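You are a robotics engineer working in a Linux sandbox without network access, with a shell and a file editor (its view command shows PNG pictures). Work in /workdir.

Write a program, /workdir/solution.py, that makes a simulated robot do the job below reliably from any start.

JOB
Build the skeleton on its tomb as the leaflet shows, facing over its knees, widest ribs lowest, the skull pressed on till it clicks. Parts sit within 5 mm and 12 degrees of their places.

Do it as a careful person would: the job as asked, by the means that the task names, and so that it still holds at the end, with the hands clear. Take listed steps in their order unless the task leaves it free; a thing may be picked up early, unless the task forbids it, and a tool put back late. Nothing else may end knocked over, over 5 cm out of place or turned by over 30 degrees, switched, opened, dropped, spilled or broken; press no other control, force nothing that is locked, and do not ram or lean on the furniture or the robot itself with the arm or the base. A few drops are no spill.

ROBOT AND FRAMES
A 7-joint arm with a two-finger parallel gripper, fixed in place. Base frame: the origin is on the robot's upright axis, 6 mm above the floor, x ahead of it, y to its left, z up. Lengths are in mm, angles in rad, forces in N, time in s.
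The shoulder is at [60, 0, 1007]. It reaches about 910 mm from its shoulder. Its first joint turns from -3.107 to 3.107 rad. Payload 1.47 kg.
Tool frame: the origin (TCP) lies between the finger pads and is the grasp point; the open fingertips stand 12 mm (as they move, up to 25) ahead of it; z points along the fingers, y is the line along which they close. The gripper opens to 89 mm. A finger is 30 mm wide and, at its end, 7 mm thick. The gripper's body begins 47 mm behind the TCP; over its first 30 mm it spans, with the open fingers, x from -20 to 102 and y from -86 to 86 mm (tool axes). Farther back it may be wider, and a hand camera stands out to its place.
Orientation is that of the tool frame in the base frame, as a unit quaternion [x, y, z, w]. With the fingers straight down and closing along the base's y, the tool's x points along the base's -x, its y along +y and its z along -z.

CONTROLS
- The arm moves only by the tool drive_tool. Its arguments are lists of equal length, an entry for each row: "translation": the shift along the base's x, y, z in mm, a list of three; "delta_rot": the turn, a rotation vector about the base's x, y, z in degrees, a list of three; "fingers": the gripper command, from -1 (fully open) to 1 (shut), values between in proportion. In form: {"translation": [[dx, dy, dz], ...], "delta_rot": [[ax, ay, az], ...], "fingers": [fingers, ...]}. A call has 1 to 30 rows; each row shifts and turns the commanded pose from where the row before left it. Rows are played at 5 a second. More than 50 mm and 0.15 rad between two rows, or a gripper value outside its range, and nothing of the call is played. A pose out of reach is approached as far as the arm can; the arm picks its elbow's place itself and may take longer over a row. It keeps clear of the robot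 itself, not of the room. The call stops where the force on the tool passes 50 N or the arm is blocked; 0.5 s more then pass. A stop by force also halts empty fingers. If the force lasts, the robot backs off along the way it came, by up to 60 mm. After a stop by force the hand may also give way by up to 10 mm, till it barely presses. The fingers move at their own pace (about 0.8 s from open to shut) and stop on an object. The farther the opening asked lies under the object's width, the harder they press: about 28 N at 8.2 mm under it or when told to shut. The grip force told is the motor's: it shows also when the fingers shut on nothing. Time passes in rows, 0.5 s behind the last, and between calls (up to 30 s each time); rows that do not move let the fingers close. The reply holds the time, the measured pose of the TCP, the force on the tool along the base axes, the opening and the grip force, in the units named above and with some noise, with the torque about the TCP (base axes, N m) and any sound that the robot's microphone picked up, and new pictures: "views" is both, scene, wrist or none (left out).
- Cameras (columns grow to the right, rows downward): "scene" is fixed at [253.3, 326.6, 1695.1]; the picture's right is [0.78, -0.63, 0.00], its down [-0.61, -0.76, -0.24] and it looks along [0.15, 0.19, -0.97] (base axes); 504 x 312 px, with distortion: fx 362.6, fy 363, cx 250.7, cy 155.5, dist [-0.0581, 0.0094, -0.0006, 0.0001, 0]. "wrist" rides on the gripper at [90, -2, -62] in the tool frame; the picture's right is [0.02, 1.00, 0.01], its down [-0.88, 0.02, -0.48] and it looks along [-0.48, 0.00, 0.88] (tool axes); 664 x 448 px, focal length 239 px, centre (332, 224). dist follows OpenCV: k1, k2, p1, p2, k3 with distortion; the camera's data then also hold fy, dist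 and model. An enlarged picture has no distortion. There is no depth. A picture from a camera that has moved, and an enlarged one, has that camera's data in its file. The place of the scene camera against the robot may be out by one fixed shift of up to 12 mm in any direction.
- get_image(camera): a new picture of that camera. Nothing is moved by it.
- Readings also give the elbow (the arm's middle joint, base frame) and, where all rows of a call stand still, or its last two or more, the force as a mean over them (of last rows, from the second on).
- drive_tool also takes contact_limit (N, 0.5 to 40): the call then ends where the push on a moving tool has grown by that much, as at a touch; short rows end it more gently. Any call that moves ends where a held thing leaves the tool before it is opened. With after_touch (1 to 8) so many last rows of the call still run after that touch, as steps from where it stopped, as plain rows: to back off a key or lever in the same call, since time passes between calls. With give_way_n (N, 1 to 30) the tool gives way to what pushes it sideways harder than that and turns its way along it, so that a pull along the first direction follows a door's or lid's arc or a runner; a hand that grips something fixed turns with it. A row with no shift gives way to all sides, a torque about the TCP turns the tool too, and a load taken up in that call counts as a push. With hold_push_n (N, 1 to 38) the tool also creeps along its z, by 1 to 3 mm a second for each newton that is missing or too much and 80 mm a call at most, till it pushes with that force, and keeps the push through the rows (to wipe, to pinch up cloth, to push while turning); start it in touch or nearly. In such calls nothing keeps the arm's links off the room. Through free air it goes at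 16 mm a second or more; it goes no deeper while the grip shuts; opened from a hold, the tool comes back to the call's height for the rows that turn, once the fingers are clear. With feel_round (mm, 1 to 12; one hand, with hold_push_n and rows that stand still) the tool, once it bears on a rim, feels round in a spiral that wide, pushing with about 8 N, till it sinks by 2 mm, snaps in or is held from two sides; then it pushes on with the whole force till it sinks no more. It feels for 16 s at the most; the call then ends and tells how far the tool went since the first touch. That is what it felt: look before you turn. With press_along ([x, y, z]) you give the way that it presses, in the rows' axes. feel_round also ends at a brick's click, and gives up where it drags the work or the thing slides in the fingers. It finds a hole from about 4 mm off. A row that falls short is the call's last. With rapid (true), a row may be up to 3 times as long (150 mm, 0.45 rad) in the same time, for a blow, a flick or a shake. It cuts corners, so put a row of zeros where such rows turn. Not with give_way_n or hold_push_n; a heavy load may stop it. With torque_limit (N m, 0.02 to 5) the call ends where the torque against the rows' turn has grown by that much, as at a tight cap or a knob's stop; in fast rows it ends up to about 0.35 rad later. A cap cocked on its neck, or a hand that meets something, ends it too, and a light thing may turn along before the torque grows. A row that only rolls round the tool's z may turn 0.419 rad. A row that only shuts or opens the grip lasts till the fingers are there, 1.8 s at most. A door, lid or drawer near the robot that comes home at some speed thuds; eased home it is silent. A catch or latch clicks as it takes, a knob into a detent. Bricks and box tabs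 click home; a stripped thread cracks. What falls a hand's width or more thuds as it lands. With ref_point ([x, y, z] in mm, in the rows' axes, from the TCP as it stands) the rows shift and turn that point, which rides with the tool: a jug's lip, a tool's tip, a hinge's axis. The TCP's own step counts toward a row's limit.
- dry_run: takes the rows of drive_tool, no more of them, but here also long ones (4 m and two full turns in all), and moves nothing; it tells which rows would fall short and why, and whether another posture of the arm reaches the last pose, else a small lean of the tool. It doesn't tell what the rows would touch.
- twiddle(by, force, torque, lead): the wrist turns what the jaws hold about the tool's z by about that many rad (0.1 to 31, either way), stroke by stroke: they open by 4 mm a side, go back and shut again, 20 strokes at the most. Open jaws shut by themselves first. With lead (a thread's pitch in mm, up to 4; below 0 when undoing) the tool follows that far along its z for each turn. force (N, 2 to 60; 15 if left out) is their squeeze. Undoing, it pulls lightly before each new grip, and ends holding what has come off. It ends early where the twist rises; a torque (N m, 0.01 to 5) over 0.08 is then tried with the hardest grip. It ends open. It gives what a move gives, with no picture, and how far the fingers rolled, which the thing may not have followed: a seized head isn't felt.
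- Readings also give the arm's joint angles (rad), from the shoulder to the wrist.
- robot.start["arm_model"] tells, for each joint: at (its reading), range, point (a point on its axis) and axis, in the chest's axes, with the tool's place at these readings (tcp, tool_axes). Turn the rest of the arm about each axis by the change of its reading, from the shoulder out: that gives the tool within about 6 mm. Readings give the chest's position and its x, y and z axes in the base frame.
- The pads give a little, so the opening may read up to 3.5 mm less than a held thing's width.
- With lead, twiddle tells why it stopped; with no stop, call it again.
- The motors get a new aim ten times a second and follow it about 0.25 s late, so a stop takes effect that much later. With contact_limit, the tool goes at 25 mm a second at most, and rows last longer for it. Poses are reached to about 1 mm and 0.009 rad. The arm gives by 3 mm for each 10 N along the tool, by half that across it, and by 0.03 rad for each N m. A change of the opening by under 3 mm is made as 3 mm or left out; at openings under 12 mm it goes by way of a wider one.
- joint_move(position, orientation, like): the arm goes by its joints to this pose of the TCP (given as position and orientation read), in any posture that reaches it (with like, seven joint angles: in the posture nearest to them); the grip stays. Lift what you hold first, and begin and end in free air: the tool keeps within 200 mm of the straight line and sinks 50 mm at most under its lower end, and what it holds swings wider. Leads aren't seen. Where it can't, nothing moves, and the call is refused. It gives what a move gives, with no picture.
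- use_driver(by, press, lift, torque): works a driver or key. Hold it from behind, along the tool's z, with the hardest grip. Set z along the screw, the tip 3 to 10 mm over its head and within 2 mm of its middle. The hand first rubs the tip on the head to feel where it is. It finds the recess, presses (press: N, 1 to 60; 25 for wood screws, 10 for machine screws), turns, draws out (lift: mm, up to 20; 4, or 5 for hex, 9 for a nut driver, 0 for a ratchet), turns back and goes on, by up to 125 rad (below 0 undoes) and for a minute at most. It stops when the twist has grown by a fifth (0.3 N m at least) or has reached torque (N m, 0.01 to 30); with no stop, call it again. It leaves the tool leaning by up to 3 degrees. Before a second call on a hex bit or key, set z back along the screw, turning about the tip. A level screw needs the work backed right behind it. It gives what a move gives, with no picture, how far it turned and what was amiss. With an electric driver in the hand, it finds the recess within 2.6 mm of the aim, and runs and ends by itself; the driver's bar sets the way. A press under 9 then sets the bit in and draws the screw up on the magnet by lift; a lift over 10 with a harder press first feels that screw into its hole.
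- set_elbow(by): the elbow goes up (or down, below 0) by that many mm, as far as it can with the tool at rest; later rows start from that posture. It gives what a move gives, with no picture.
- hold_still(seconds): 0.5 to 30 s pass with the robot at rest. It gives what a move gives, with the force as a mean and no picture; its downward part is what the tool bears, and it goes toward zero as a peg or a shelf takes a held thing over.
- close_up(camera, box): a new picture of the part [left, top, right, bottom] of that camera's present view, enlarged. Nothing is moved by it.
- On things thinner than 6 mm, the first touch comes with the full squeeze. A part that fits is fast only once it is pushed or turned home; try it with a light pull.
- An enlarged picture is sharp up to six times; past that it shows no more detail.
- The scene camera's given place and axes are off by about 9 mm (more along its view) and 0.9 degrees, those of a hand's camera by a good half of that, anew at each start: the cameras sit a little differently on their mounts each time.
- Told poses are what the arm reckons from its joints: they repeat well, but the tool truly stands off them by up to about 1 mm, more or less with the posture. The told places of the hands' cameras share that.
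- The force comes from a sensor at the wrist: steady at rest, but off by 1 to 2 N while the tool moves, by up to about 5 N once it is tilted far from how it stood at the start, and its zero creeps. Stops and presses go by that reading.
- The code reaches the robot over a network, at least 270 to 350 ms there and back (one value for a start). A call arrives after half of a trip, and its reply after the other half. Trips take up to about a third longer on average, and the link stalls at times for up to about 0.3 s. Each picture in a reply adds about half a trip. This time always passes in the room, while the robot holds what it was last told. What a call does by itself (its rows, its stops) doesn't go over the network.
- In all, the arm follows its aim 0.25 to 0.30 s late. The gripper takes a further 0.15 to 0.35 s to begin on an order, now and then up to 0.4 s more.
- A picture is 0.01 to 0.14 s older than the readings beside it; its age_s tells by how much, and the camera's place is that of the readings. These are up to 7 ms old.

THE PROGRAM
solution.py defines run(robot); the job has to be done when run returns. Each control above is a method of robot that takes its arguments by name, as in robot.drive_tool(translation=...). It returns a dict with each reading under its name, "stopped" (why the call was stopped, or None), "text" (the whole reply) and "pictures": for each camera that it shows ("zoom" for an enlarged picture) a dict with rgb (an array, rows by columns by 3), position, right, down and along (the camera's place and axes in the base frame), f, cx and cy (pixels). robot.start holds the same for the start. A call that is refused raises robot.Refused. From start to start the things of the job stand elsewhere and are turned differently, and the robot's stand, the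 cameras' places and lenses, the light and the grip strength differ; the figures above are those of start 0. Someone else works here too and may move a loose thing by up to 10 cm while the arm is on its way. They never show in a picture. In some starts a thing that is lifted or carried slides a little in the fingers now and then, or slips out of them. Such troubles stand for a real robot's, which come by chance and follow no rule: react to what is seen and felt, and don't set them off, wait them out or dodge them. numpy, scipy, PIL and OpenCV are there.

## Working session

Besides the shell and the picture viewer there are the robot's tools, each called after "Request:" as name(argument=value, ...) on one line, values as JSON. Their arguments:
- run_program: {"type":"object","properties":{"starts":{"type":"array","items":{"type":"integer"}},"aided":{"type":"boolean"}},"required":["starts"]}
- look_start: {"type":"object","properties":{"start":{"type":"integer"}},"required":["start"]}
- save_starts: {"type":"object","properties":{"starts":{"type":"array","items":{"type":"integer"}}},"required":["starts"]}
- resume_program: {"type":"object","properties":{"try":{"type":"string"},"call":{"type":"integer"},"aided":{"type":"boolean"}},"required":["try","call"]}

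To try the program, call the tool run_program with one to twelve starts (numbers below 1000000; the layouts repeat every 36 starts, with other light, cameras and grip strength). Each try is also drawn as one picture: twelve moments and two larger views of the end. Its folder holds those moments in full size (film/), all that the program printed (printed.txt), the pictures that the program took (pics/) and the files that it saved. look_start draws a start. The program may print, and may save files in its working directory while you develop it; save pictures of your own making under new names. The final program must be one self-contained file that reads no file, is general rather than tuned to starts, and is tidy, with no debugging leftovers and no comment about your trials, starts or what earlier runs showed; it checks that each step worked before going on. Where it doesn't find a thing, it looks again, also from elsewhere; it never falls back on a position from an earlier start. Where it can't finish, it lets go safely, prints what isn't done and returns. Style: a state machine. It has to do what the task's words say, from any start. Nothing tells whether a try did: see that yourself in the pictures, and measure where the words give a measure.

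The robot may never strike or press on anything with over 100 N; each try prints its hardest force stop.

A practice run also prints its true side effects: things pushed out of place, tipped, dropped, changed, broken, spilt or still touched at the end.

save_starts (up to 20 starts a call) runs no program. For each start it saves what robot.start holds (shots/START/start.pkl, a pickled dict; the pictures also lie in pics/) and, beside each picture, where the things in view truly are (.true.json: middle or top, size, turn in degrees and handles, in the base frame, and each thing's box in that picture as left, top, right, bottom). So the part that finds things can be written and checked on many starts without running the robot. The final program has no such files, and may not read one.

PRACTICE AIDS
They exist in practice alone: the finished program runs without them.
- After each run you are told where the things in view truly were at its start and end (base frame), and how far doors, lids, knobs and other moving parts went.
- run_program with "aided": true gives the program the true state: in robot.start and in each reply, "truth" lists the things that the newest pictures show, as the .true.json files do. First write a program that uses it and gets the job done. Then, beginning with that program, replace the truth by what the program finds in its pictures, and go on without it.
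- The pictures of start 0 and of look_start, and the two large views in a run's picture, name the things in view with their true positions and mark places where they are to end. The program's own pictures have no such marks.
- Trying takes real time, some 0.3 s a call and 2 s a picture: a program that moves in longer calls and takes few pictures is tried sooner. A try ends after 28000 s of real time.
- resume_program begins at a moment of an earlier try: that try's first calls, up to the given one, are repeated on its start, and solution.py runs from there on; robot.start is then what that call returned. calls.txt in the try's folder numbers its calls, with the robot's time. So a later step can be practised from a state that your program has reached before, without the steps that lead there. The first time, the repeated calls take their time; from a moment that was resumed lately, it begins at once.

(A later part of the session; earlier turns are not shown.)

```bash
cd /workdir && cat src/70_builder.py
```

```text
# ---------------------------------------------------------------- the state machine

class State(Enum):
    SURVEY = auto()
    MOVE_TOMB = auto()
    CHOOSE = auto()
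    NUDGE = auto()
    APPROACH = auto()
    GRIP = auto()
    CARRY = auto()
    AIM = auto()
    ADAPT = auto()
    SET_DOWN = auto()
    LEAVE = auto()
    INSERT = auto()
    RELEASE = auto()
    PRESS = auto()
    INSPECT = auto()
    RECOVER = auto()
    GIVE_UP = auto()
    DONE = auto()


class Builder:
    """Each state has a method of its name, which does its work, checks it and gives the next state."""

    PATIENCE = 15  # setbacks in one step before the job is given up
    TRIES = 5      # to place a bone before it is put down and taken anew

    def __init__(self, robot):
        overhead = camera_pose(robot.start["pictures"]["scene"])
        level = robot.start["chest position"][2] - 270.0
        self.scene = Scene(apply(overhead, (0, 0, (level - overhead[2, 3]) / overhead[2, 2])))
        self.arm = Arm(robot, self.scene)
        self.surveyor = Surveyor(self.arm, self.scene)
        self.plan = None
        self.failed_grips = []
        self.setbacks = Counter()
        self.tries = self.tomb_moves = self.nudges = 0
        self.dice = np.random.default_rng(0)
        self.skull_home = False

    def run(self):
        state = State.SURVEY
        while state is not State.DONE:
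            if self.setbacks[self.step] >= self.PATIENCE:
                state = State.GIVE_UP
            try:
                state = getattr(self, state.name.lower())()
            except Exception as setback:  # whatever went wrong, the hand has to let go and get clear
                print(f"{state.name}: {setback}")
                self.setbacks[self.step] += 1
                state = State.DONE if state is State.GIVE_UP else State.RECOVER

    # ---- the states

    def survey(self):
        self.surveyor.survey()
        scene = self.scene
        cramped = flat_gap(flat_tree(scene.fixtures()), scene.leg_room()) < 4 and self.tomb_moves < 3
        far = self.arm.model.reach(scene.tomb.point(POST)) > EASY_REACH and not self.tomb_moves
        return State.MOVE_TOMB if (cramped or far) and self.step <= step_of(PELVIS) else State.CHOOSE

    def move_tomb(self):
        """Take most of the tomb's weight by its post and slide it to where it can be worked on."""
        arm, scene = self.arm, self.scene
        move = Planner(arm, scene, scene.tomb, *scene.placed).tomb_move()
        if move is None:
            return State.CHOOSE
        hold = inv(scene.tomb.pose) @ move[0]
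        arm.set_opening(30)
        arm.travel(raised(move[0], HOVER))
        self.measure_box(scene.tomb, [arm.look(scene.tomb.skin())])
        if arm.creep(scene.tomb.pose @ hold, stride=5) > 3:
            raise Setback("the fingers met something on their way to the post")
        arm.unloaded, height = arm.force, arm.aim[2, 3]
        arm.move_fingers(0)
        while arm.push[2] > -12 and arm.tool[2, 3] < height + 1.5 and arm.aim[2, 3] < height + 20:
            arm.drive(raised(arm.aim, 1.5))
        lift = arm.aim[2, 3] - height
        arm.drive(raised(move[1], lift), stride=3)
        arm.drive(move[1], stride=1.5)
        arm.move_fingers(30)
        scene.tomb.pose = move[1] @ inv(hold)
        self.tomb_moves += 1
        arm.drive(raised(arm.aim, HOVER), stride=10)
        return State.SURVEY

    def choose(self):
        """Plan the next move: clear the legs' room, else do the next step, else make its bone easier to take."""
        if step_of(SKULL) in self.scene.placed and not self.skull_home:
            return State.PRESS
        if self.step == len(STEPS):
            return State.INSPECT
        if not self.candidates():
            self.setbacks[self.step] += 3
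            raise Setback(f"no {STEPS[self.step][0].name} is found")
        self.plan = (cheapest(self.plan_aside(bone) for bone in self.scene.loose if self.hinders_legs(bone))
                     or self.plan_step() or cheapest(self.plan_aside(bone) for bone in self.candidates()))
        return State.APPROACH if self.plan else State.NUDGE

    def nudge(self):
        """Move a bone that cannot be gripped with the shut fingers: drag it, pressing on its top, or push it."""
        arm = self.arm
        bone, on_top, start, end, swivel = self.plan_nudge()
        arm.set_opening(0)
        arm.travel(lifted_off(start)[-1], swivel)
        self.scene.loose.remove(bone)
        if arm.creep(lifted_off(start)[0], stride=5) < 3:
            if not arm.drive(raised(start, -6 * on_top), stride=1, contact_limit=3):
                arm.drive(raised(arm.aim, -1.5 if on_top else 1.5))
            arm.drive(pose((end - start)[:3, 3]) @ arm.aim, stride=4, contact_limit=5)
        arm.drive(*lifted_off(arm.aim)[::3], stride=10)
        self.setbacks[self.step] += 0.7
        return State.SURVEY

    def approach(self):
        """Go over the bone and see that it is still as it was planned for."""
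        arm, plan, bone = self.arm, self.plan, self.plan.bone
        self.failed_grips.append(plan.grip)
        arm.set_opening(plan.grip.opening)
        arm.travel(drawn_back(bone.pose @ plan.grip.tool, HOVER), plan.pick_swivel)
        self.scene.loose.remove(bone)
        plan.bone = self.measure_loose(bone)
        if alike(plan.bone.pose, bone.pose, 3, 5):
            return State.GRIP
        self.scene.loose.append(plan.bone)
        self.failed_grips.pop()
        self.setbacks[self.step] += 0.3
        return State.CHOOSE

    def grip(self):
        arm, grip, bone = self.arm, self.plan.grip, self.plan.bone
        tool = bone.pose @ grip.tool
        if not arm.drive(tool, stride=5, contact_limit=5):
            if distance(arm.tool, tool) > 2.5:
                raise Setback(f"the fingers met something on their way to the {bone.shape.name}")
            arm.drive(raised(arm.aim, 0.8))
        before, arm.unloaded = arm.tool, arm.force
        arm.move_fingers(0)
        if not -4.5 < arm.opening - grip.width < 2.5:
            raise Setback(f"the fingers did not close on the {bone.shape.name}")
        if not self.scene.in_holder(bone):
            arm.drive(raised(arm.aim, 20), stride=5, still=0)
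        elif not arm.draw_out():
            raise Setback(f"the {bone.shape.name} sticks in the holder")
        arm.held = bone.at(inv(before) @ bone.pose)
        self.check_hold()
        self.tries = 0
        return State.CARRY

    def carry(self):
        arm, plan = self.arm, self.plan
        arm.travel(aiming(plan.goal.pose @ inv(arm.held.pose), plan.goal, plan.aside), plan.place_swivel)
        self.check_hold()
        return State.AIM

    def aim(self):
        """See how the bone sits in the fingers and, in the same picture, where its post or socket is."""
        arm, plan = self.arm, self.plan
        mouth = plan.goal.pose[:3, 3] + (0 if arm.held.shape.pegged else plan.goal.slide) * UP
        close = arm.look(np.r_[apply(arm.tool, arm.held.skin()), mouth + 12 * np.c_[circle(8), np.zeros(8)]], 5)
        held = self.measure_hold(close)
        if not alike(inv(arm.held.pose), plan.grip.tool, 3, 8):
            return State.ADAPT
        if not plan.goal.slide:
            return State.SET_DOWN
        plan.goal.pose = self.measure_seat(close, held) @ plan.goal.pose
        return State.INSERT

    def adapt(self):
        """The bone has slid in the fingers: go on if it can still be placed like that."""
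        plan = self.plan
        grip = replace(plan.grip, tool=inv(self.arm.held.pose))
        nearly = replace(plan.goal, pose=raised(plan.goal.pose, 3))
        cost, swivel, aside = Planner(self.arm, self.scene).placing(plan.bone, grip, nearly)
        self.tries += 1
        if cost == np.inf or self.tries > self.TRIES:
            raise Setback(f"the {plan.bone.shape.name} has slid too far in the fingers")
        self.plan = replace(plan, grip=grip, place_swivel=swivel, aside=aside)
        return State.CARRY

    def set_down(self):
        tool = self.plan.goal.pose @ inv(self.arm.held.pose)
        self.arm.drive(raised(tool, AIM_HEIGHT), stride=10)
        self.arm.creep(raised(tool, -0.5), stride=2)
        return State.LEAVE

    def leave(self):
        """Let go of a bone that is to be taken anew."""
        plan = self.plan
        self.open_and_withdraw()
        self.setbacks[self.step] += 0.7
        self.failed_grips = []
        if lean_of(plan.goal.pose) > 5 and not plan.bone.shape.pegged:
            return State.SURVEY
        self.scene.loose.append(self.measure_loose(plan.bone.at(plan.goal.pose)))
        return State.CHOOSE

    def insert(self):
        """Lower the bone home, looking before and after it enters; back off if it does not go."""
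        arm, goal, kind = self.arm, self.plan.goal, self.plan.bone.shape
        seat = goal.pose @ inv(arm.held.pose)
        arm.drive(raised(seat, goal.slide + AIM_HEIGHT), stride=10, still=0)
        arm.settle(raised(seat, goal.slide + 6))
        arm.settle(raised(seat, goal.slide + 2.5))
        arm.clicked = False
        home = (self.lined_up(1.6) and arm.creep(raised(seat, goal.slide - 7), stride=1.2) < 3
                and self.lined_up(2.5) and arm.creep(raised(seat, -0.5), stride=4) < (6 if kind is SKULL else 4))
        self.check_hold()
        if home:
            return State.LEAVE if goal.step is None else State.RELEASE
        arm.drive(raised(seat, goal.slide + AIM_HEIGHT), stride=6)
        arm.drive(aiming(seat, goal, self.plan.aside), stride=10, still=3)
        self.check_hold()
        self.tries += 1
        if self.tries > self.TRIES:
            raise Setback(f"the {kind.name} does not go home")
        return State.AIM

    def release(self):
        arm, scene, step = self.arm, self.scene, self.plan.goal.step
        self.open_and_withdraw()
        place = scene.place(step)
        seen = fit(place, [arm.look(place.skin())], (0.5, 0.5, 1, 1.5, 1.5, 4, 0), 4.0, scene.points(clutter=False))
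        if seen.score < 0.35:
            raise Setback(f"the {place.shape.name} is not seen in its place")
        scene.note_placed(step, seen)
        self.skull_home |= place.shape is SKULL and arm.clicked
        self.failed_grips = []
        return State.CHOOSE

    def press(self):
        """Press on the skull with shut fingers, ever harder and giving way sideways, till it clicks."""
        arm = self.arm
        crown = self.scene.place(step_of(SKULL)).point((0, 0, SKULL.skin()[:, 2].max()))
        tool = hand_pose(crown + tip_reach(0) * UP, arm.model.bearing(crown))
        arm.set_opening(0)
        arm.travel(raised(tool, 25))
        arm.unloaded, arm.clicked = arm.force, False
        arm.creep(tool, stride=3)
        for _ in range(30):
            clicked = arm.clicked
            if arm.push[2] > 44 or not arm.ease(-2.5) or clicked:
                break
        arm.drive(raised(tool, 35), stride=6)
        self.skull_home = arm.clicked
        if not self.skull_home:
            raise Setback("the skull did not click")
        return State.CHOOSE

    def inspect(self):
        """Look at the skeleton from three sides. The stack is right if its top is."""
        scene = self.scene
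        steps = [step for step, (kind, _) in enumerate(STEPS) if kind in (LEG, SHOULDERS, SKULL, ARM)]
        views = self.surveyor.observe(np.vstack([scene.place(step).skin() for step in steps]), 3,
                                      without=(scene.tomb, *scene.placed))
        self.measure_box(scene.tomb, views)
        for step in steps:
            place, seen = scene.place(step), self.surveyor.see_place(step, views)
            if seen.score < 0.35 or not alike(seen.pose, place.pose, 4.5, 11):
                if place.shape.pegged:
                    del scene.placed[step]
                    raise Setback(f"one {place.shape.name} is out of place")
                print(f"Not confirmed: the {place.shape.name} is not seen in its place.")
        print("All bones are on the tomb and the skull has clicked.")
        return State.DONE

    def recover(self):
        self.let_go()
        return State.SURVEY

    def give_up(self):
        undone = [kind.name for step, (kind, _) in enumerate(STEPS) if step not in self.scene.placed]
        print("Not done:", ", ".join(undone + ["the skull's click"] * (not self.skull_home)) or "the last check")
        self.let_go()
        return State.DONE

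    # ---- what to do next

    @property
    def step(self):
        return self.scene.step

    def candidates(self):
        return [bone for bone in self.scene.loose if bone.shape is STEPS[self.step][0]]

    def goals(self, step):
        """Where to let go of a step's bone: on its seat or, where the hand cannot get that far, low on the post."""
        scene, place = self.scene, self.scene.place(step)
        if place.shape is ARM:
            place.pose = scene.built(step_of(SHOULDERS)).pose @ inv(scene.place(step_of(SHOULDERS)).pose) @ place.pose
        slide = PEG_LENGTH * place.scale if place.shape.pegged else scene.tomb.point(POST)[2] - place.position[2]
        toll = 0.03 if place.shape is VERTEBRA else 0.3
        return [Goal(raised(place.pose, short) @ turn("z", yaw), step, slide - short, toll * short)
                for yaw in place.shape.symmetries for short in np.arange(0, max(slide - 58, 1), 14)]

    def plan_step(self):
        """The best plan for the next step. Of a pair of limbs, the first leaves the other the side that suits it."""
        arm, scene, kind, bones = self.arm, self.scene, STEPS[self.step][0], self.candidates()
        sides, plans = self.scene.open_steps(kind), []
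        for bone, step in itertools.product(bones, sides):
            plan = Planner(arm, scene, bone).plan(bone, self.goals(step), self.failed_grips)
            if plan and len(bones) == len(sides) == 2:
                sequel = Planner(arm, scene, *bones).plan(bones[bone is bones[0]], self.goals(sum(sides) - step))
                plan.cost += sequel.cost if sequel else 30
            plans.append(plan)
        return cheapest(plans)

    def hinders_legs(self, bone):
        """Whether a bone lies where a leg goes, or would be shut in by it."""
        room = self.scene.leg_room()
        gap = flat_gap(flat_tree(bone.skin()), room)
        if gap > 50 or bone.shape is LEG or self.scene.in_holder(bone):
            return False
        with_legs = Planner(self.arm, self.scene, bone, reserved=room)
        return gap < 6 or not with_legs.plan(bone, self.goals(step_of(bone.shape)))

    def plan_aside(self, bone):
        goals = [goal for step in self.scene.open_steps(bone.shape) for goal in self.goals(step)]
        return Planner(self.arm, self.scene, bone).plan_aside(bone, goals, self.failed_grips)

    def plan_nudge(self):
        """Dragging is tried first and, for a bone that may roll, pushing every other time."""
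        self.nudges += 1
        for bone in self.candidates():
            planner = Planner(self.arm, self.scene, bone)
            rolls = bone.shape in (SKULL, VERTEBRA) and lean_of(bone.pose) > 30
            for on_top in (False, True) if rolls and self.nudges % 2 else (True, False):
                if not self.scene.in_holder(bone) and (stroke := planner.nudge(bone, on_top, self.dice)):
                    return bone, on_top, *stroke, planner.posture(*stroke, lifted_off(stroke[0])[-1])[1]
        raise Setback(f"there is no way to take the {STEPS[self.step][0].name}")

    # ---- checks

    def holding(self):
        """Whether the fingers are still on the bone, and not shut or on the post."""
        return self.arm.held is not None and self.arm.opening > 0.62 * self.plan.grip.width

    def check_hold(self):
        if not self.holding():
            raise Setback(f"the {self.plan.bone.shape.name} is no longer in the fingers")

    def measure_loose(self, bone):
        """See exactly how a bone lies under the hand."""
        lean = 3 if lean_of(bone.pose) > 0.01 or bone.shape.pegged else 0
        seen = fit(bone, [self.arm.look(bone.skin(), 15)], (4, 4, 0.1, lean, lean, 8, 0), 4.0,
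                   self.scene.points(clutter=False))
        if seen.score < FOUND:
            raise Setback(f"the {bone.shape.name} is no longer as it was")
        return self.scene.as_gripped(seen)

    def measure_hold(self, view):
        """See how the bone sits in the fingers; it counts as slid or tipped only if that fits the picture better.
        How a limb is tipped is hard to see, so at first it is taken to be as it was gripped."""
        held, middle = self.arm.held, self.plan.grip.middle
        play = 0 if held.shape.pegged and self.tries < 2 else 2

        def fitted(offset, spread, reach):
            guess = held.at(view.tool @ pose(offset[:3]) @ turn_about(middle, offset[3:]) @ held.pose)
            return fit(guess, [view], spread, reach, axes=view.tool[:3, :3], pivot=apply(view.tool, middle))

        seen, dice = fitted(np.zeros(6), (0.4, 1, 0.4, 2, play, 4, 0), 2.0), np.random.default_rng(0)
        for count, (tips, far) in enumerate(itertools.product((False, True), np.linspace(0, 1.5, 70))):
            if count and seen.score > 0.8:
                break
            offset = dice.normal(size=6) * (4 * far, 1, 5 * far, 2.5, 22 * far * tips, 3) * (far > 0)
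            slid = fitted(offset, (3, 1, 3, 3, 8 if tips or play else 0, 5, 0), 4.0)
            if slid.score > seen.score + (0.1 if count else 0.05):
                seen = slid
        if seen.score < FOUND:
            raise Setback(f"the {seen.shape.name} is not seen well in the fingers")
        self.arm.held = seen.at(inv(view.tool) @ seen.pose)
        return seen

    def lined_up(self, within):
        """Whether the held bone is seen upright, with its hole or the tip of its peg on the goal's line."""
        self.check_hold()
        held = self.measure_hold(self.arm.look(apply(self.arm.tool, self.arm.held.skin())))
        entry = held.point((0, 0, -PEG_LENGTH * held.shape.pegged))
        return norm((entry - self.plan.goal.pose[:3, 3])[:2]) < within and lean_of(held.pose) < 10

    def measure_box(self, box, views, *held):
        """See where the tomb or the holder is now, unless it is hidden. Gives how it has moved."""
        others = np.vstack([self.scene.points(box, clutter=False)] + [bone.skin() for bone in held])
        if not in_sight(box, views, others):
            return np.eye(4)
        before, seen = box.pose, fit(box, views, (3, 3, 0, 0, 0, 2, 0), 3.0, others)
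        if seen.score < 0.4:
            raise Setback(f"the {'tomb' if box.shape is TOMB else 'holder'} is no longer where it was")
        box.pose = seen.pose
        return seen.pose @ inv(before)

    def measure_seat(self, close, held):
        """See where the tomb, holder or shoulder bone is that is to take the held bone. Gives how it has moved."""
        scene, step = self.scene, step_of(SHOULDERS)
        box = scene.holder if self.plan.goal.step is None else scene.tomb
        views, others = [close, self.arm.look(box.skin())], np.r_[scene.points(step, clutter=False), held.skin()]
        if held.shape is not ARM or box is scene.holder or not in_sight(scene.built(step), views, others):
            return self.measure_box(box, views, held)
        before = scene.built(step)
        seen = fit(before, views, (1, 1, 0.2, 0.3, 0.5, 2, 0), 3.0, others)
        if seen.score < 0.4:
            raise Setback("the shoulder bone is no longer where it was")
        scene.note_placed(step, seen)
        return seen.pose @ inv(before.pose)

    # ---- letting go

    def open_and_withdraw(self):
        self.arm.move_fingers(self.plan.grip.opening - 4)
        self.arm.held = None
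        self.arm.drive(drawn_back(self.arm.aim, self.plan.goal.retreat), stride=10, still=3)

    def let_go(self):
        """Get the hand clear, laying whatever it holds on a free part of the table."""
        arm = self.arm
        arm.drive(still=4)
        if arm.push[2] < 2.5:
            arm.unloaded = arm.force
        if self.holding() and arm.draw_out() and self.holding():
            bone = arm.held.at(hand_pose(arm.tool[:3, 3], arm.model.bearing(self.scene.middle), 10) @ arm.held.pose)
            tool = cheapest(Planner(arm, self.scene).free_goals(bone, [bone.pose])).pose @ inv(arm.held.pose)
            arm.travel(raised(tool, 40))
            arm.drive(raised(tool, -20), stride=3, contact_limit=3)
        arm.move_fingers(max(arm.opening + PLAY, 30))
        arm.held = None
        arm.drive(drawn_back(arm.aim, 40), stride=8)


def run(robot):
    Builder(robot).run()
```

```bash
cd /workdir && cat src/50_arm.py src/60_survey.py src/40_scene.py
```

```text
# ---------------------------------------------------------------- the robot's controls

class Setback(Exception):
    """A step did not work out."""


def camera_pose(picture):
    axes = np.array([picture["right"], picture["down"], picture["along"]], float).T
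    return pose(picture["position"], Rotation.from_matrix(axes).as_matrix())


class Arm:
    """Moves the tool through the scene and takes pictures with the hand camera."""

    WIDEST = 88.9

    def __init__(self, robot, scene):
        self.robot, self.scene = robot, scene
        self.model = Kinematics(robot.start)
        self.fingers = -1.0
        self.held = None  # the bone in the fingers, in the tool's frame
        self.clicked = False
        self.note(robot.start)
        self.aim, self.unloaded = self.tool, self.force
        self.lens = robot.start["pictures"]["wrist"]
        self.mount = inv(self.tool) @ camera_pose(self.lens)
        self.correction = np.eye(4)

    def note(self, reply):
        self.tool = pose(reply["position"], Rotation.from_quat(reply["orientation"]).as_matrix())
        self.joints = np.array(reply["joint angles"], float)
        self.opening = float(reply["opening"])
        self.force = np.array(reply.get("mean force", reply["force"]), float)
        self.clicked |= any(sound in str(reply.get("heard")) for sound in ("click", "snap"))
        if "left the tool" in str(reply.get("stopped")):
            self.held = None
        return reply

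    @property
    def push(self):
        """The force on the tool, less what was read when it bore nothing."""
        return self.force - self.unloaded

    def drive(self, *targets, stride=40.0, still=2, **options):
        """Move straight from pose to pose, stride mm in a row. Tells whether it got there."""
        rows, start = [], self.aim
        for target in targets:
            way, twist = target[:3, 3] - self.aim[:3, 3], rotation_between(self.aim, target)
            count = int(np.ceil(max(norm(way) / stride, norm(twist) / 8.0, 1e-3)))
            rows += [np.r_[way, twist] / count] * count
            self.aim = target
        rows = np.array(rows + [np.zeros(6)] * still)
        for batch in np.array_split(rows, -(-len(rows) // 30)):
            reply = self.note(self.robot.drive_tool(
                translation=batch[:, :3].tolist(), delta_rot=batch[:, 3:].tolist(),
                fingers=[self.fingers] * len(batch), **options))
            if reply["stopped"] or any("out of reach" in key for key in reply):
                if "row's line" in (reply["stopped"] or "") and len(targets) == 1:
                    along = unit(self.aim[:3, 3] - start[:3, 3])
                    self.aim = pose(along * (along @ (self.tool - self.aim)[:3, 3])) @ self.aim
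                else:
                    self.aim = self.tool
                return False
        return True

    def settle(self, target):
        """Go to a pose in free air; the moves that follow make up for how far the tool stands off it."""
        self.drive(target, stride=8)
        self.aim = self.tool

    def creep(self, target, stride, limit=7):
        """Go gently toward a pose, on past passing touches. Tells how far the tool stays short of it."""
        way = unit((target - self.tool)[:3, 3])
        for _ in range(5):
            before = self.tool
            if self.drive(target, stride=stride, contact_limit=limit) or way @ (self.tool - before)[:3, 3] < 0.7:
                break
        return way @ (target - self.tool)[:3, 3]

    def ease(self, height):
        """Go up or down a little, giving way to what pushes the tool sideways."""
        sideways = np.clip(0.4 * self.push[:2], -1.5, 1.5)
        return self.drive(shift(*sideways, height) @ self.aim, stride=max(1.3, abs(height) / 2))

    def draw_out(self):
        """Lift a peg out of its socket without taking the socket along, or else go back down."""
        start = self.aim
        for attempt in range(16):
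            sticks = self.push[2] < -2.5
            if self.tool[2, 3] > start[2, 3] + 17 and not sticks:
                return True
            self.ease(-2.5 if sticks else 3 if attempt < 2 else 5)
        self.drive(start, stride=2)
        return False

    def set_opening(self, opening):
        """Ask for an opening; the fingers go there during the next rows."""
        self.fingers = float(np.clip(1 - 2 * opening / self.WIDEST, -1, 1))

    def move_fingers(self, opening):
        self.set_opening(opening)
        self.drive(still=6)

    def move_joints(self, tools, joints):
        """Go by the joints to the last of the poses, in the given posture; failing that, go through the poses."""
        try:
            reply = self.note(self.robot.joint_move(
                position=tools[-1][:3, 3].tolist(), like=joints.tolist(),
                orientation=Rotation.from_matrix(tools[-1][:3, :3]).as_quat().tolist()))
        except self.robot.Refused:
            return self.drive(*tools, still=0)
        self.aim = self.tool if reply["stopped"] else tools[-1]
        return not reply["stopped"]

    def carry_through(self, tools, joints):
        """Go slowly through the poses, then bring the elbow round in steps so small that the tool stays put."""
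        if not self.drive(*tools, stride=20, still=0):
            return False
        postures = np.linspace(self.joints, joints, int(abs(self.joints[2] - joints[2]) / 0.16 + 1.3))
        return all(self.move_joints(tools[-1:], posture) for posture in postures[1:])

    def travel(self, target, swivel=0.0):
        """Go to a pose by a way that is clear, arriving with the given swivel of the elbow."""
        load, stride, sweep = (self.held.skin()[::3], 20, 0.4) if self.held else ((), 35, 1.2)
        swing = self.carry_through if self.held else self.move_joints
        opening = max(self.opening, (1 - self.fingers) * self.WIDEST / 2)
        up, tools, joints, down = Planner(self, self.scene).route(self.aim, self.joints, target, swivel, opening, load)
        parts = np.array_split(np.arange(1, len(tools)), int(np.ptp(joints[:, :6], axis=0).max() / sweep) + 1)
        if not (self.drive(*up[1:], stride=stride, still=0)
                and all(swing(tools[part[0]:part[-1] + 1], joints[part[-1]]) for part in parts)
                and self.drive(*down[1:], stride=stride, still=3)):
            lost = len(load) and not self.held
            raise Setback("the bone has slipped out" if lost else "the hand was stopped on its way")
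        self.aim = self.tool

    def view(self, picture):
        told = camera_pose(picture)
        return View(picture, told @ self.correction, told @ inv(self.mount), self.opening)

    def calibrate(self, pictures, tools):
        mount = np.mean([inv(tool) @ camera_pose(picture) for picture, tool in zip(pictures, tools)], 0)
        self.mount = pose(mount[:3, 3], Rotation.from_matrix(mount[:3, :3]).as_matrix())
        self.correction = camera_correction([self.view(picture) for picture in pictures])

    def look(self, points, margin=10.0):
        """An enlarged picture of the part of the view that holds the points, and a margin in mm."""
        local = apply(inv(self.tool @ self.mount @ self.correction), points)
        depth = np.maximum(local[:, 2:], 20.0)
        size = np.array(self.lens["rgb"].shape[1::-1], float)
        low = np.maximum(self.lens["f"] * ((local[:, :2] - margin) / depth).min(0) + size / 2, 0)
        high = np.minimum(self.lens["f"] * ((local[:, :2] + margin) / depth).max(0) + size / 2, size)
        half = size / 2 * np.clip(((high - low) / size).max(), 1 / 6, 1)
        middle = np.clip((low + high) / 2, half, size - half)
        reply = self.robot.close_up(camera="wrist", box=np.r_[middle - half, middle + half].tolist())
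        return self.view(reply["pictures"]["zoom"])


# ---------------------------------------------------------------- looking round

FOUND = 0.5  # the least score of a thing that counts as seen


class Surveyor:
    """Looks the table over with the hand camera and brings the scene up to date."""

    # Bearing from the table's middle, distance from the shoulder, twist and tilt of the hand.
    ROUND = ((0, 560, 0, 30), (-23, 540, 0, 30), (-15, 400, -80, 10), (3, 420, -120, 0),
             (2, 400, 0, 30), (25, 560, 0, 30), (21, 420, 90, 10), (0, 520, 110, 20))

    def __init__(self, arm, scene):
        self.arm, self.scene = arm, scene
        self.rounds = 0
        self.idle_spots = np.zeros((0, 3))  # where a close look has found no bone

    def survey(self):
        scene = self.scene
        views = self.look_round()
        if scene.tomb is None:
            scene.middle[2] = table_level(views, scene.middle)
        scene.loose = [bone for bone in scene.loose if coverage(bone, views) > 0.5]
        self.find_tomb(views)
        if self.rounds > 1 and scene.step < len(STEPS):
            self.find_in_place(STEPS[scene.step][0])
        self.find_holder(views)
        scene.chart_table(views)
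        for level in (scene.table, scene.table + TOP * scene.scale)[:self.rounds]:
            self.find_bones(views, level, fallen=self.rounds > 1)
        scene.chart_clutter(views)

    def look_round(self):
        """Wide views from all round; each round takes them from somewhat other places."""
        arm, shoulder = self.arm, self.arm.model.shoulder
        middle = arm.model.bearing(self.scene.middle) + (0, 6, -6, 14, -14)[self.rounds % 5]
        arm.set_opening(arm.WIDEST)
        if not self.rounds:
            arm.drive(raised(arm.tool, max(shoulder[2] + 50 - arm.tool[2, 3], 0)))
        pictures, tools = [], []
        for offset, reach, twist, tilt in self.ROUND:
            bearing = np.clip(middle + offset, -98, 98)
            tool = hand_pose(shoulder + reach * heading(bearing) + 35 * UP, bearing + twist, tilt)
            if arm.model.solve(tool) is not None:
                arm.travel(tool)
                pictures.append(arm.robot.get_image(camera="wrist")["pictures"]["wrist"])
                tools.append(arm.tool)
        if not self.rounds:
            arm.calibrate(pictures, tools)
        self.rounds += 1
        return [arm.view(picture) for picture in pictures]

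    def observe(self, points, count, views=(), without=()):
        """Add enlarged views of some points, each from another side, till there are so many."""
        arm, views, middle = self.arm, list(views), (points.min(0) + points.max(0)) / 2
        planner = Planner(arm, self.scene, *without)
        while len(views) < count:
            eye = apply(arm.tool, arm.mount[:3, 3])
            if (views or unit(eye - middle)[2] < 0.88 or eye[2] < middle[2] + 250
                    or not planner.in_view(middle, arm.tool) or planner.hidden(middle, eye, 30)):
                lookout = planner.lookout(middle, [view.eye for view in views])
                if lookout is not None:
                    arm.set_opening(arm.WIDEST)
                    arm.travel(lookout)
            views.append(arm.look(points))
        return views

    def find_again(self, views, known, shape):
        """The pose of the tomb or the holder, taken to be the same way round as it was."""
        box = find_box(shape, views, self.scene.middle, [self.scene.scale], known)
        about = known and abs(wrap(yaw_of(box.pose) - yaw_of(known.pose))) > 90
        return standing((*box.position[:2], self.scene.table), yaw_of(box.pose) + (180 if about else 0))

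    def find_tomb(self, views):
        scene, known = self.scene, self.scene.tomb
        if known:
            tomb = scene.tomb = known.at(self.find_again(views, known, TOMB))
        else:
            tomb = scene.tomb = find_box(TOMB, views, scene.middle, np.arange(0.88, 1.13, 0.04))
        close = self.observe(tomb.skin(), 1 if known else 3, without=(tomb, *scene.placed))
        spread = (3, 3, 0, 0, 0, 2, 0) if known else (3, 3, 3, 0, 0, 2, 0.02)
        scene.tomb = fit(tomb, close, spread, 3.0, scene.points(tomb, clutter=False))
        if scene.tomb.score < FOUND:
            scene.tomb = known
            raise Setback("the tomb is not found")
        scene.middle[2] = scene.tomb.position[2]

    def see_place(self, step, views):
        """The best fit of a step's bone about its place."""
        place, others = self.scene.place(step), self.scene.points(step, clutter=False)
        guesses = [place.at(place.pose @ turn("x", lean) @ turn("z", yaw))
                   for lean in ((0, 4, -4) if place.shape.pegged else (0,)) for yaw in (0, 5, -5)]
        fits = [fit(guess, views, (1, 1, 2, 3, 3, 3, 0), 4.0, others) for guess in guesses]
        return max(fits, key=lambda body: body.score - norm(rotation_between(place.pose, body.pose)) / 120)

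    def find_in_place(self, kind):
        """A bone that has left the fingers may have dropped home. A limb that sits badly is taken anew."""
        scene = self.scene
        for step in scene.open_steps(kind) if kind in scene.missing() else ():
            place = scene.place(step)
            views = self.observe(place.skin(), 3, without=(scene.tomb, *scene.placed))
            seen = self.see_place(step, views)
            if seen.score > FOUND and coverage(seen, views) > 0.6:
                if alike(seen.pose, place.pose, 4.5 if kind.pegged else 6, 11):
                    scene.note_placed(step, seen)
                elif kind.pegged:
                    scene.loose.append(seen)
                return

    def find_holder(self, views):
        scene = self.scene
        holder = scene.holder = Body(HOLDER, self.find_again(views, scene.holder, HOLDER_BLOCK), scene.scale)
        if not {LEG, ARM} & set(scene.missing()):
            return
        close = self.observe(holder.point(box_corners((-50, -100, 0), (50, 100, 120))), 2, without=(holder,))
        for either_way, offset in itertools.product((holder.pose, holder.pose @ turn("z", 180)), HOLDER_SOCKETS):
            mouth = either_way @ pose(offset * scene.scale)
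            guesses = [Body(kind, mouth @ turn("z", yaw), scene.scale)
                       for kind in scene.missing() if kind.pegged for yaw in range(0, 360, 90)]
            if guesses and all(distance(mouth, bone.pose) > 15 for bone in scene.loose):
                limb = max(guesses, key=lambda guess: coverage(guess, close))
                limb = fit(limb, close, (1.5, 1.5, 0.7, 4, 4, 4, 0), 5.0, scene.points(clutter=False))
                if limb.score > FOUND and coverage(limb, close) > 0.6:
                    scene.loose.append(scene.as_gripped(limb))
                    holder.pose = either_way

    def find_bones(self, views, level, fallen):
        scene = self.scene
        chart, promise = scene.promising_spots(views, level)
        promise[(promise < 0.1) | (self.arm.model.reach(chart.grid) > 820)] = 0
        for _ in range(2 * len(scene.missing()) + 3):
            if not scene.missing() or not promise.any():
                return
            spot = chart.peak(promise * np.where(chart.distances(self.idle_spots) < 50, 0.25, 1))
            bone = self.identify(spot, fallen)
            if bone.score > FOUND:
                scene.loose.append(bone)
                promise[chart.distances(bone.skin()) < 14] = 0
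            else:
                promise[chart.distances([spot]) < 30] = 0
                self.idle_spots = np.r_[self.idle_spots, [spot]]

    def identify(self, spot, fallen):
        """The missing bone that is most like what lies at a spot."""
        scene = self.scene
        others = scene.points(clutter=False)
        radius = max(70, *(1.6 * kind.radius for kind in scene.missing())) if fallen else 45
        room = spot + np.c_[circle(8) * radius, np.full(8, 15)]

        def best(kinds, views):
            bones = [recognise(kind, views, spot, scene.scale, tipped, others)
                     for kind in kinds for tipped in {False, fallen}]
            return max(bones, key=lambda bone: bone.score - 0.15 * (bone.shape is VERTEBRA)
                       - 0.06 * (lean_of(bone.pose) > 0.01))

        views = self.observe(room, 3 if fallen else 1)
        bone = best(scene.missing(), views)
        if len(views) == 1 and 0.4 < bone.score < (1.01 if bone.shape is SKULL else 0.7):
            bone = best(scene.missing(), self.observe(room, 3, views))
        return bone


# ---------------------------------------------------------------- what is on the table

LEAFLET_HEIGHT = 290.0


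class Scene:
    """All that is known about the table and the things on it."""

    def __init__(self, middle):
        self.middle = middle
        self.tomb = self.holder = None
        self.loose = []                  # bones on the table or in the holder
        self.placed = {}                 # step number -> the bone's pose in the tomb's frame
        self.clutter = np.zeros((0, 3))  # points on things that are no part of the job
        self.chart = self.inland = self.bare = None

    @property
    def table(self):
        return self.middle[2]

    @property
    def scale(self):
        return self.tomb.scale

    @property
    def step(self):
        """The first step that is not done."""
        return next(step for step in itertools.count() if step not in self.placed)

    def open_steps(self, kind):
        """The steps for which a kind of bone can be used next."""
        steps = [step for step in range(len(STEPS)) if STEPS[step][0] is kind and step not in self.placed]
        return steps if kind.pegged else steps[:1]

    def place(self, step):
        """The bone of a step where it belongs."""
        kind, place = STEPS[step]
        return Body(kind, self.tomb.pose @ pose(place[:3, 3] * self.scale, place[:3, :3]), self.scale)

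    def built(self, step):
        """The bone of a finished step where it was last seen."""
        return self.place(step).at(self.tomb.pose @ self.placed[step])

    def note_placed(self, step, bone):
        self.placed[step] = inv(self.tomb.pose) @ bone.pose

    def missing(self):
        """The kinds of the bones that are still needed and not found."""
        needed = Counter(kind for step, (kind, _) in enumerate(STEPS) if step not in self.placed)
        return list(needed - Counter(bone.shape for bone in self.loose))

    def points(self, *without, clutter=True):
        """Points on everything, except on the given bodies or the bones of the given steps."""
        bodies = [body for body in [self.tomb, self.holder] + self.loose if body and body not in without]
        bodies += [self.built(step) for step in self.placed if step not in without]
        return np.vstack([body.skin() for body in bodies] + [self.clutter if clutter else self.clutter[:0]])

    def leg_room(self):
        """Points on the legs that are still to come."""
        return np.vstack([self.place(step).skin() for step in self.open_steps(LEG)] + [np.zeros((0, 3))])

    def fixtures(self):
        """Points on the things that are not to be moved out of the way."""
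        return self.points(self.tomb, *self.placed, *(bone for bone in self.loose if not self.in_holder(bone)))

    def in_holder(self, bone):
        return bone.shape.pegged and lean_of(bone.pose) < 15 and bone.position[2] > self.table + 0.9 * TOP * self.scale

    def as_gripped(self, bone):
        """A bone as it is to be gripped: a limb in the holder halfway between the sides to which it can lean."""
        if not self.in_holder(bone):
            return bone
        across = bone.pose[:3, "xy".index(bone.shape.tumbles_about)]
        level = np.degrees(np.cross(across, unit(across * (1, 1, 0))))
        return bone.at(turn_about(bone.point((0, 0, -PEG_LENGTH / 2)), level) @ bone.pose)

    def chart_table(self, views):
        """Note where the table is bare and how far each cell is from its edge."""
        self.chart = Chart(self.middle, 520, 4.0)
        layers = [self.chart.lay(view, view.bare) for view in views]
        self.bare = np.nansum(layers, 0) > 0.9
        patches, _ = ndimage.label(ndimage.binary_closing(known_mean(layers) > 0.45))
        top = self.chart.grid[patches == np.bincount(patches[patches > 0]).argmax()]
        self.inland = ndimage.distance_transform_edt(self.chart.hull(top)) * self.chart.grain

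    def chart_clutter(self, views):
        """Find the other things: where the table is not bare, as high as no view sees past them.
        The broad ones are leaflets, which lean away from the robot."""
        chart = self.chart
        top = chart.grid[self.inland > 0]
        far = norm(top[:, :2], axis=1)
        back = unit(top[far < far.min() + 30].mean(0) * (1, 1, 0))
        unknown = ~self.bare & chart.hull(np.r_[top, top + 300 * back])
        unknown &= chart.distances(self.points(clutter=False)) > 9
        patches, _ = ndimage.label(ndimage.binary_opening(unknown, iterations=2))
        heights = np.arange(0, LEAFLET_HEIGHT, 8.0)
        solid = np.zeros(patches.shape + heights.shape, bool)
        for label in np.unique(patches[(self.inland > 12) & (patches > 0)]):
            patch = patches == label
            feet = chart.grid[patch]
            leaflet = ndimage.distance_transform_edt(patch).max() * chart.grain > 85
            stands = np.ones(len(feet), bool)
            for level, height in enumerate(heights if leaflet else heights[heights < 130]):
                if leaflet:
                    stands &= pick(patch, chart.cells(feet - 0.5 * height * back))
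                for view in views:
                    pixels = view.project(feet + 0.7 * height * UP)[0]
                    stands &= (pick(view.bare, pixels) == 0) | ((pixels < 0) | (pixels > view.size)).any(1)
                solid[patch, level] = stands
        solid = solid[::2, ::2]
        row, column, level = np.nonzero(solid & ~ndimage.binary_erosion(solid, border_value=1))
        points = chart.grid[2 * row, 2 * column] + heights[level, None] * UP
        self.clutter = points[norm(points[:, :2], axis=1) < 1000]

    def edge_distance(self, points):
        return pick(self.inland, self.chart.cells(points))

    def promising_spots(self, views, level):
        """A chart of how likely a bone that is not yet known lies on a level: the table or the tops of the boxes."""
        chart = Chart((*self.middle[:2], level), 520, 4.0)
        bone = known_mean([chart.lay_ivory(view, self.points(clutter=False), 10.0) for view in views])
        bone *= chart.distances(self.points(self.tomb, self.holder, *self.placed, clutter=False)) > 6
        bone *= self.inland > 4
        promise = cv2.GaussianBlur(bone, (0, 0), 2.0) - cv2.GaussianBlur(bone, (0, 0), 9.0)
        promise[chart.distances(self.clutter[self.clutter[:, 2] > self.table + 70]) < 50] *= 0.35
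        if level > self.table:
            promise[chart.distances(np.r_[self.tomb.skin(), self.holder.skin()]) > 15] = 0
        return chart, promise
```

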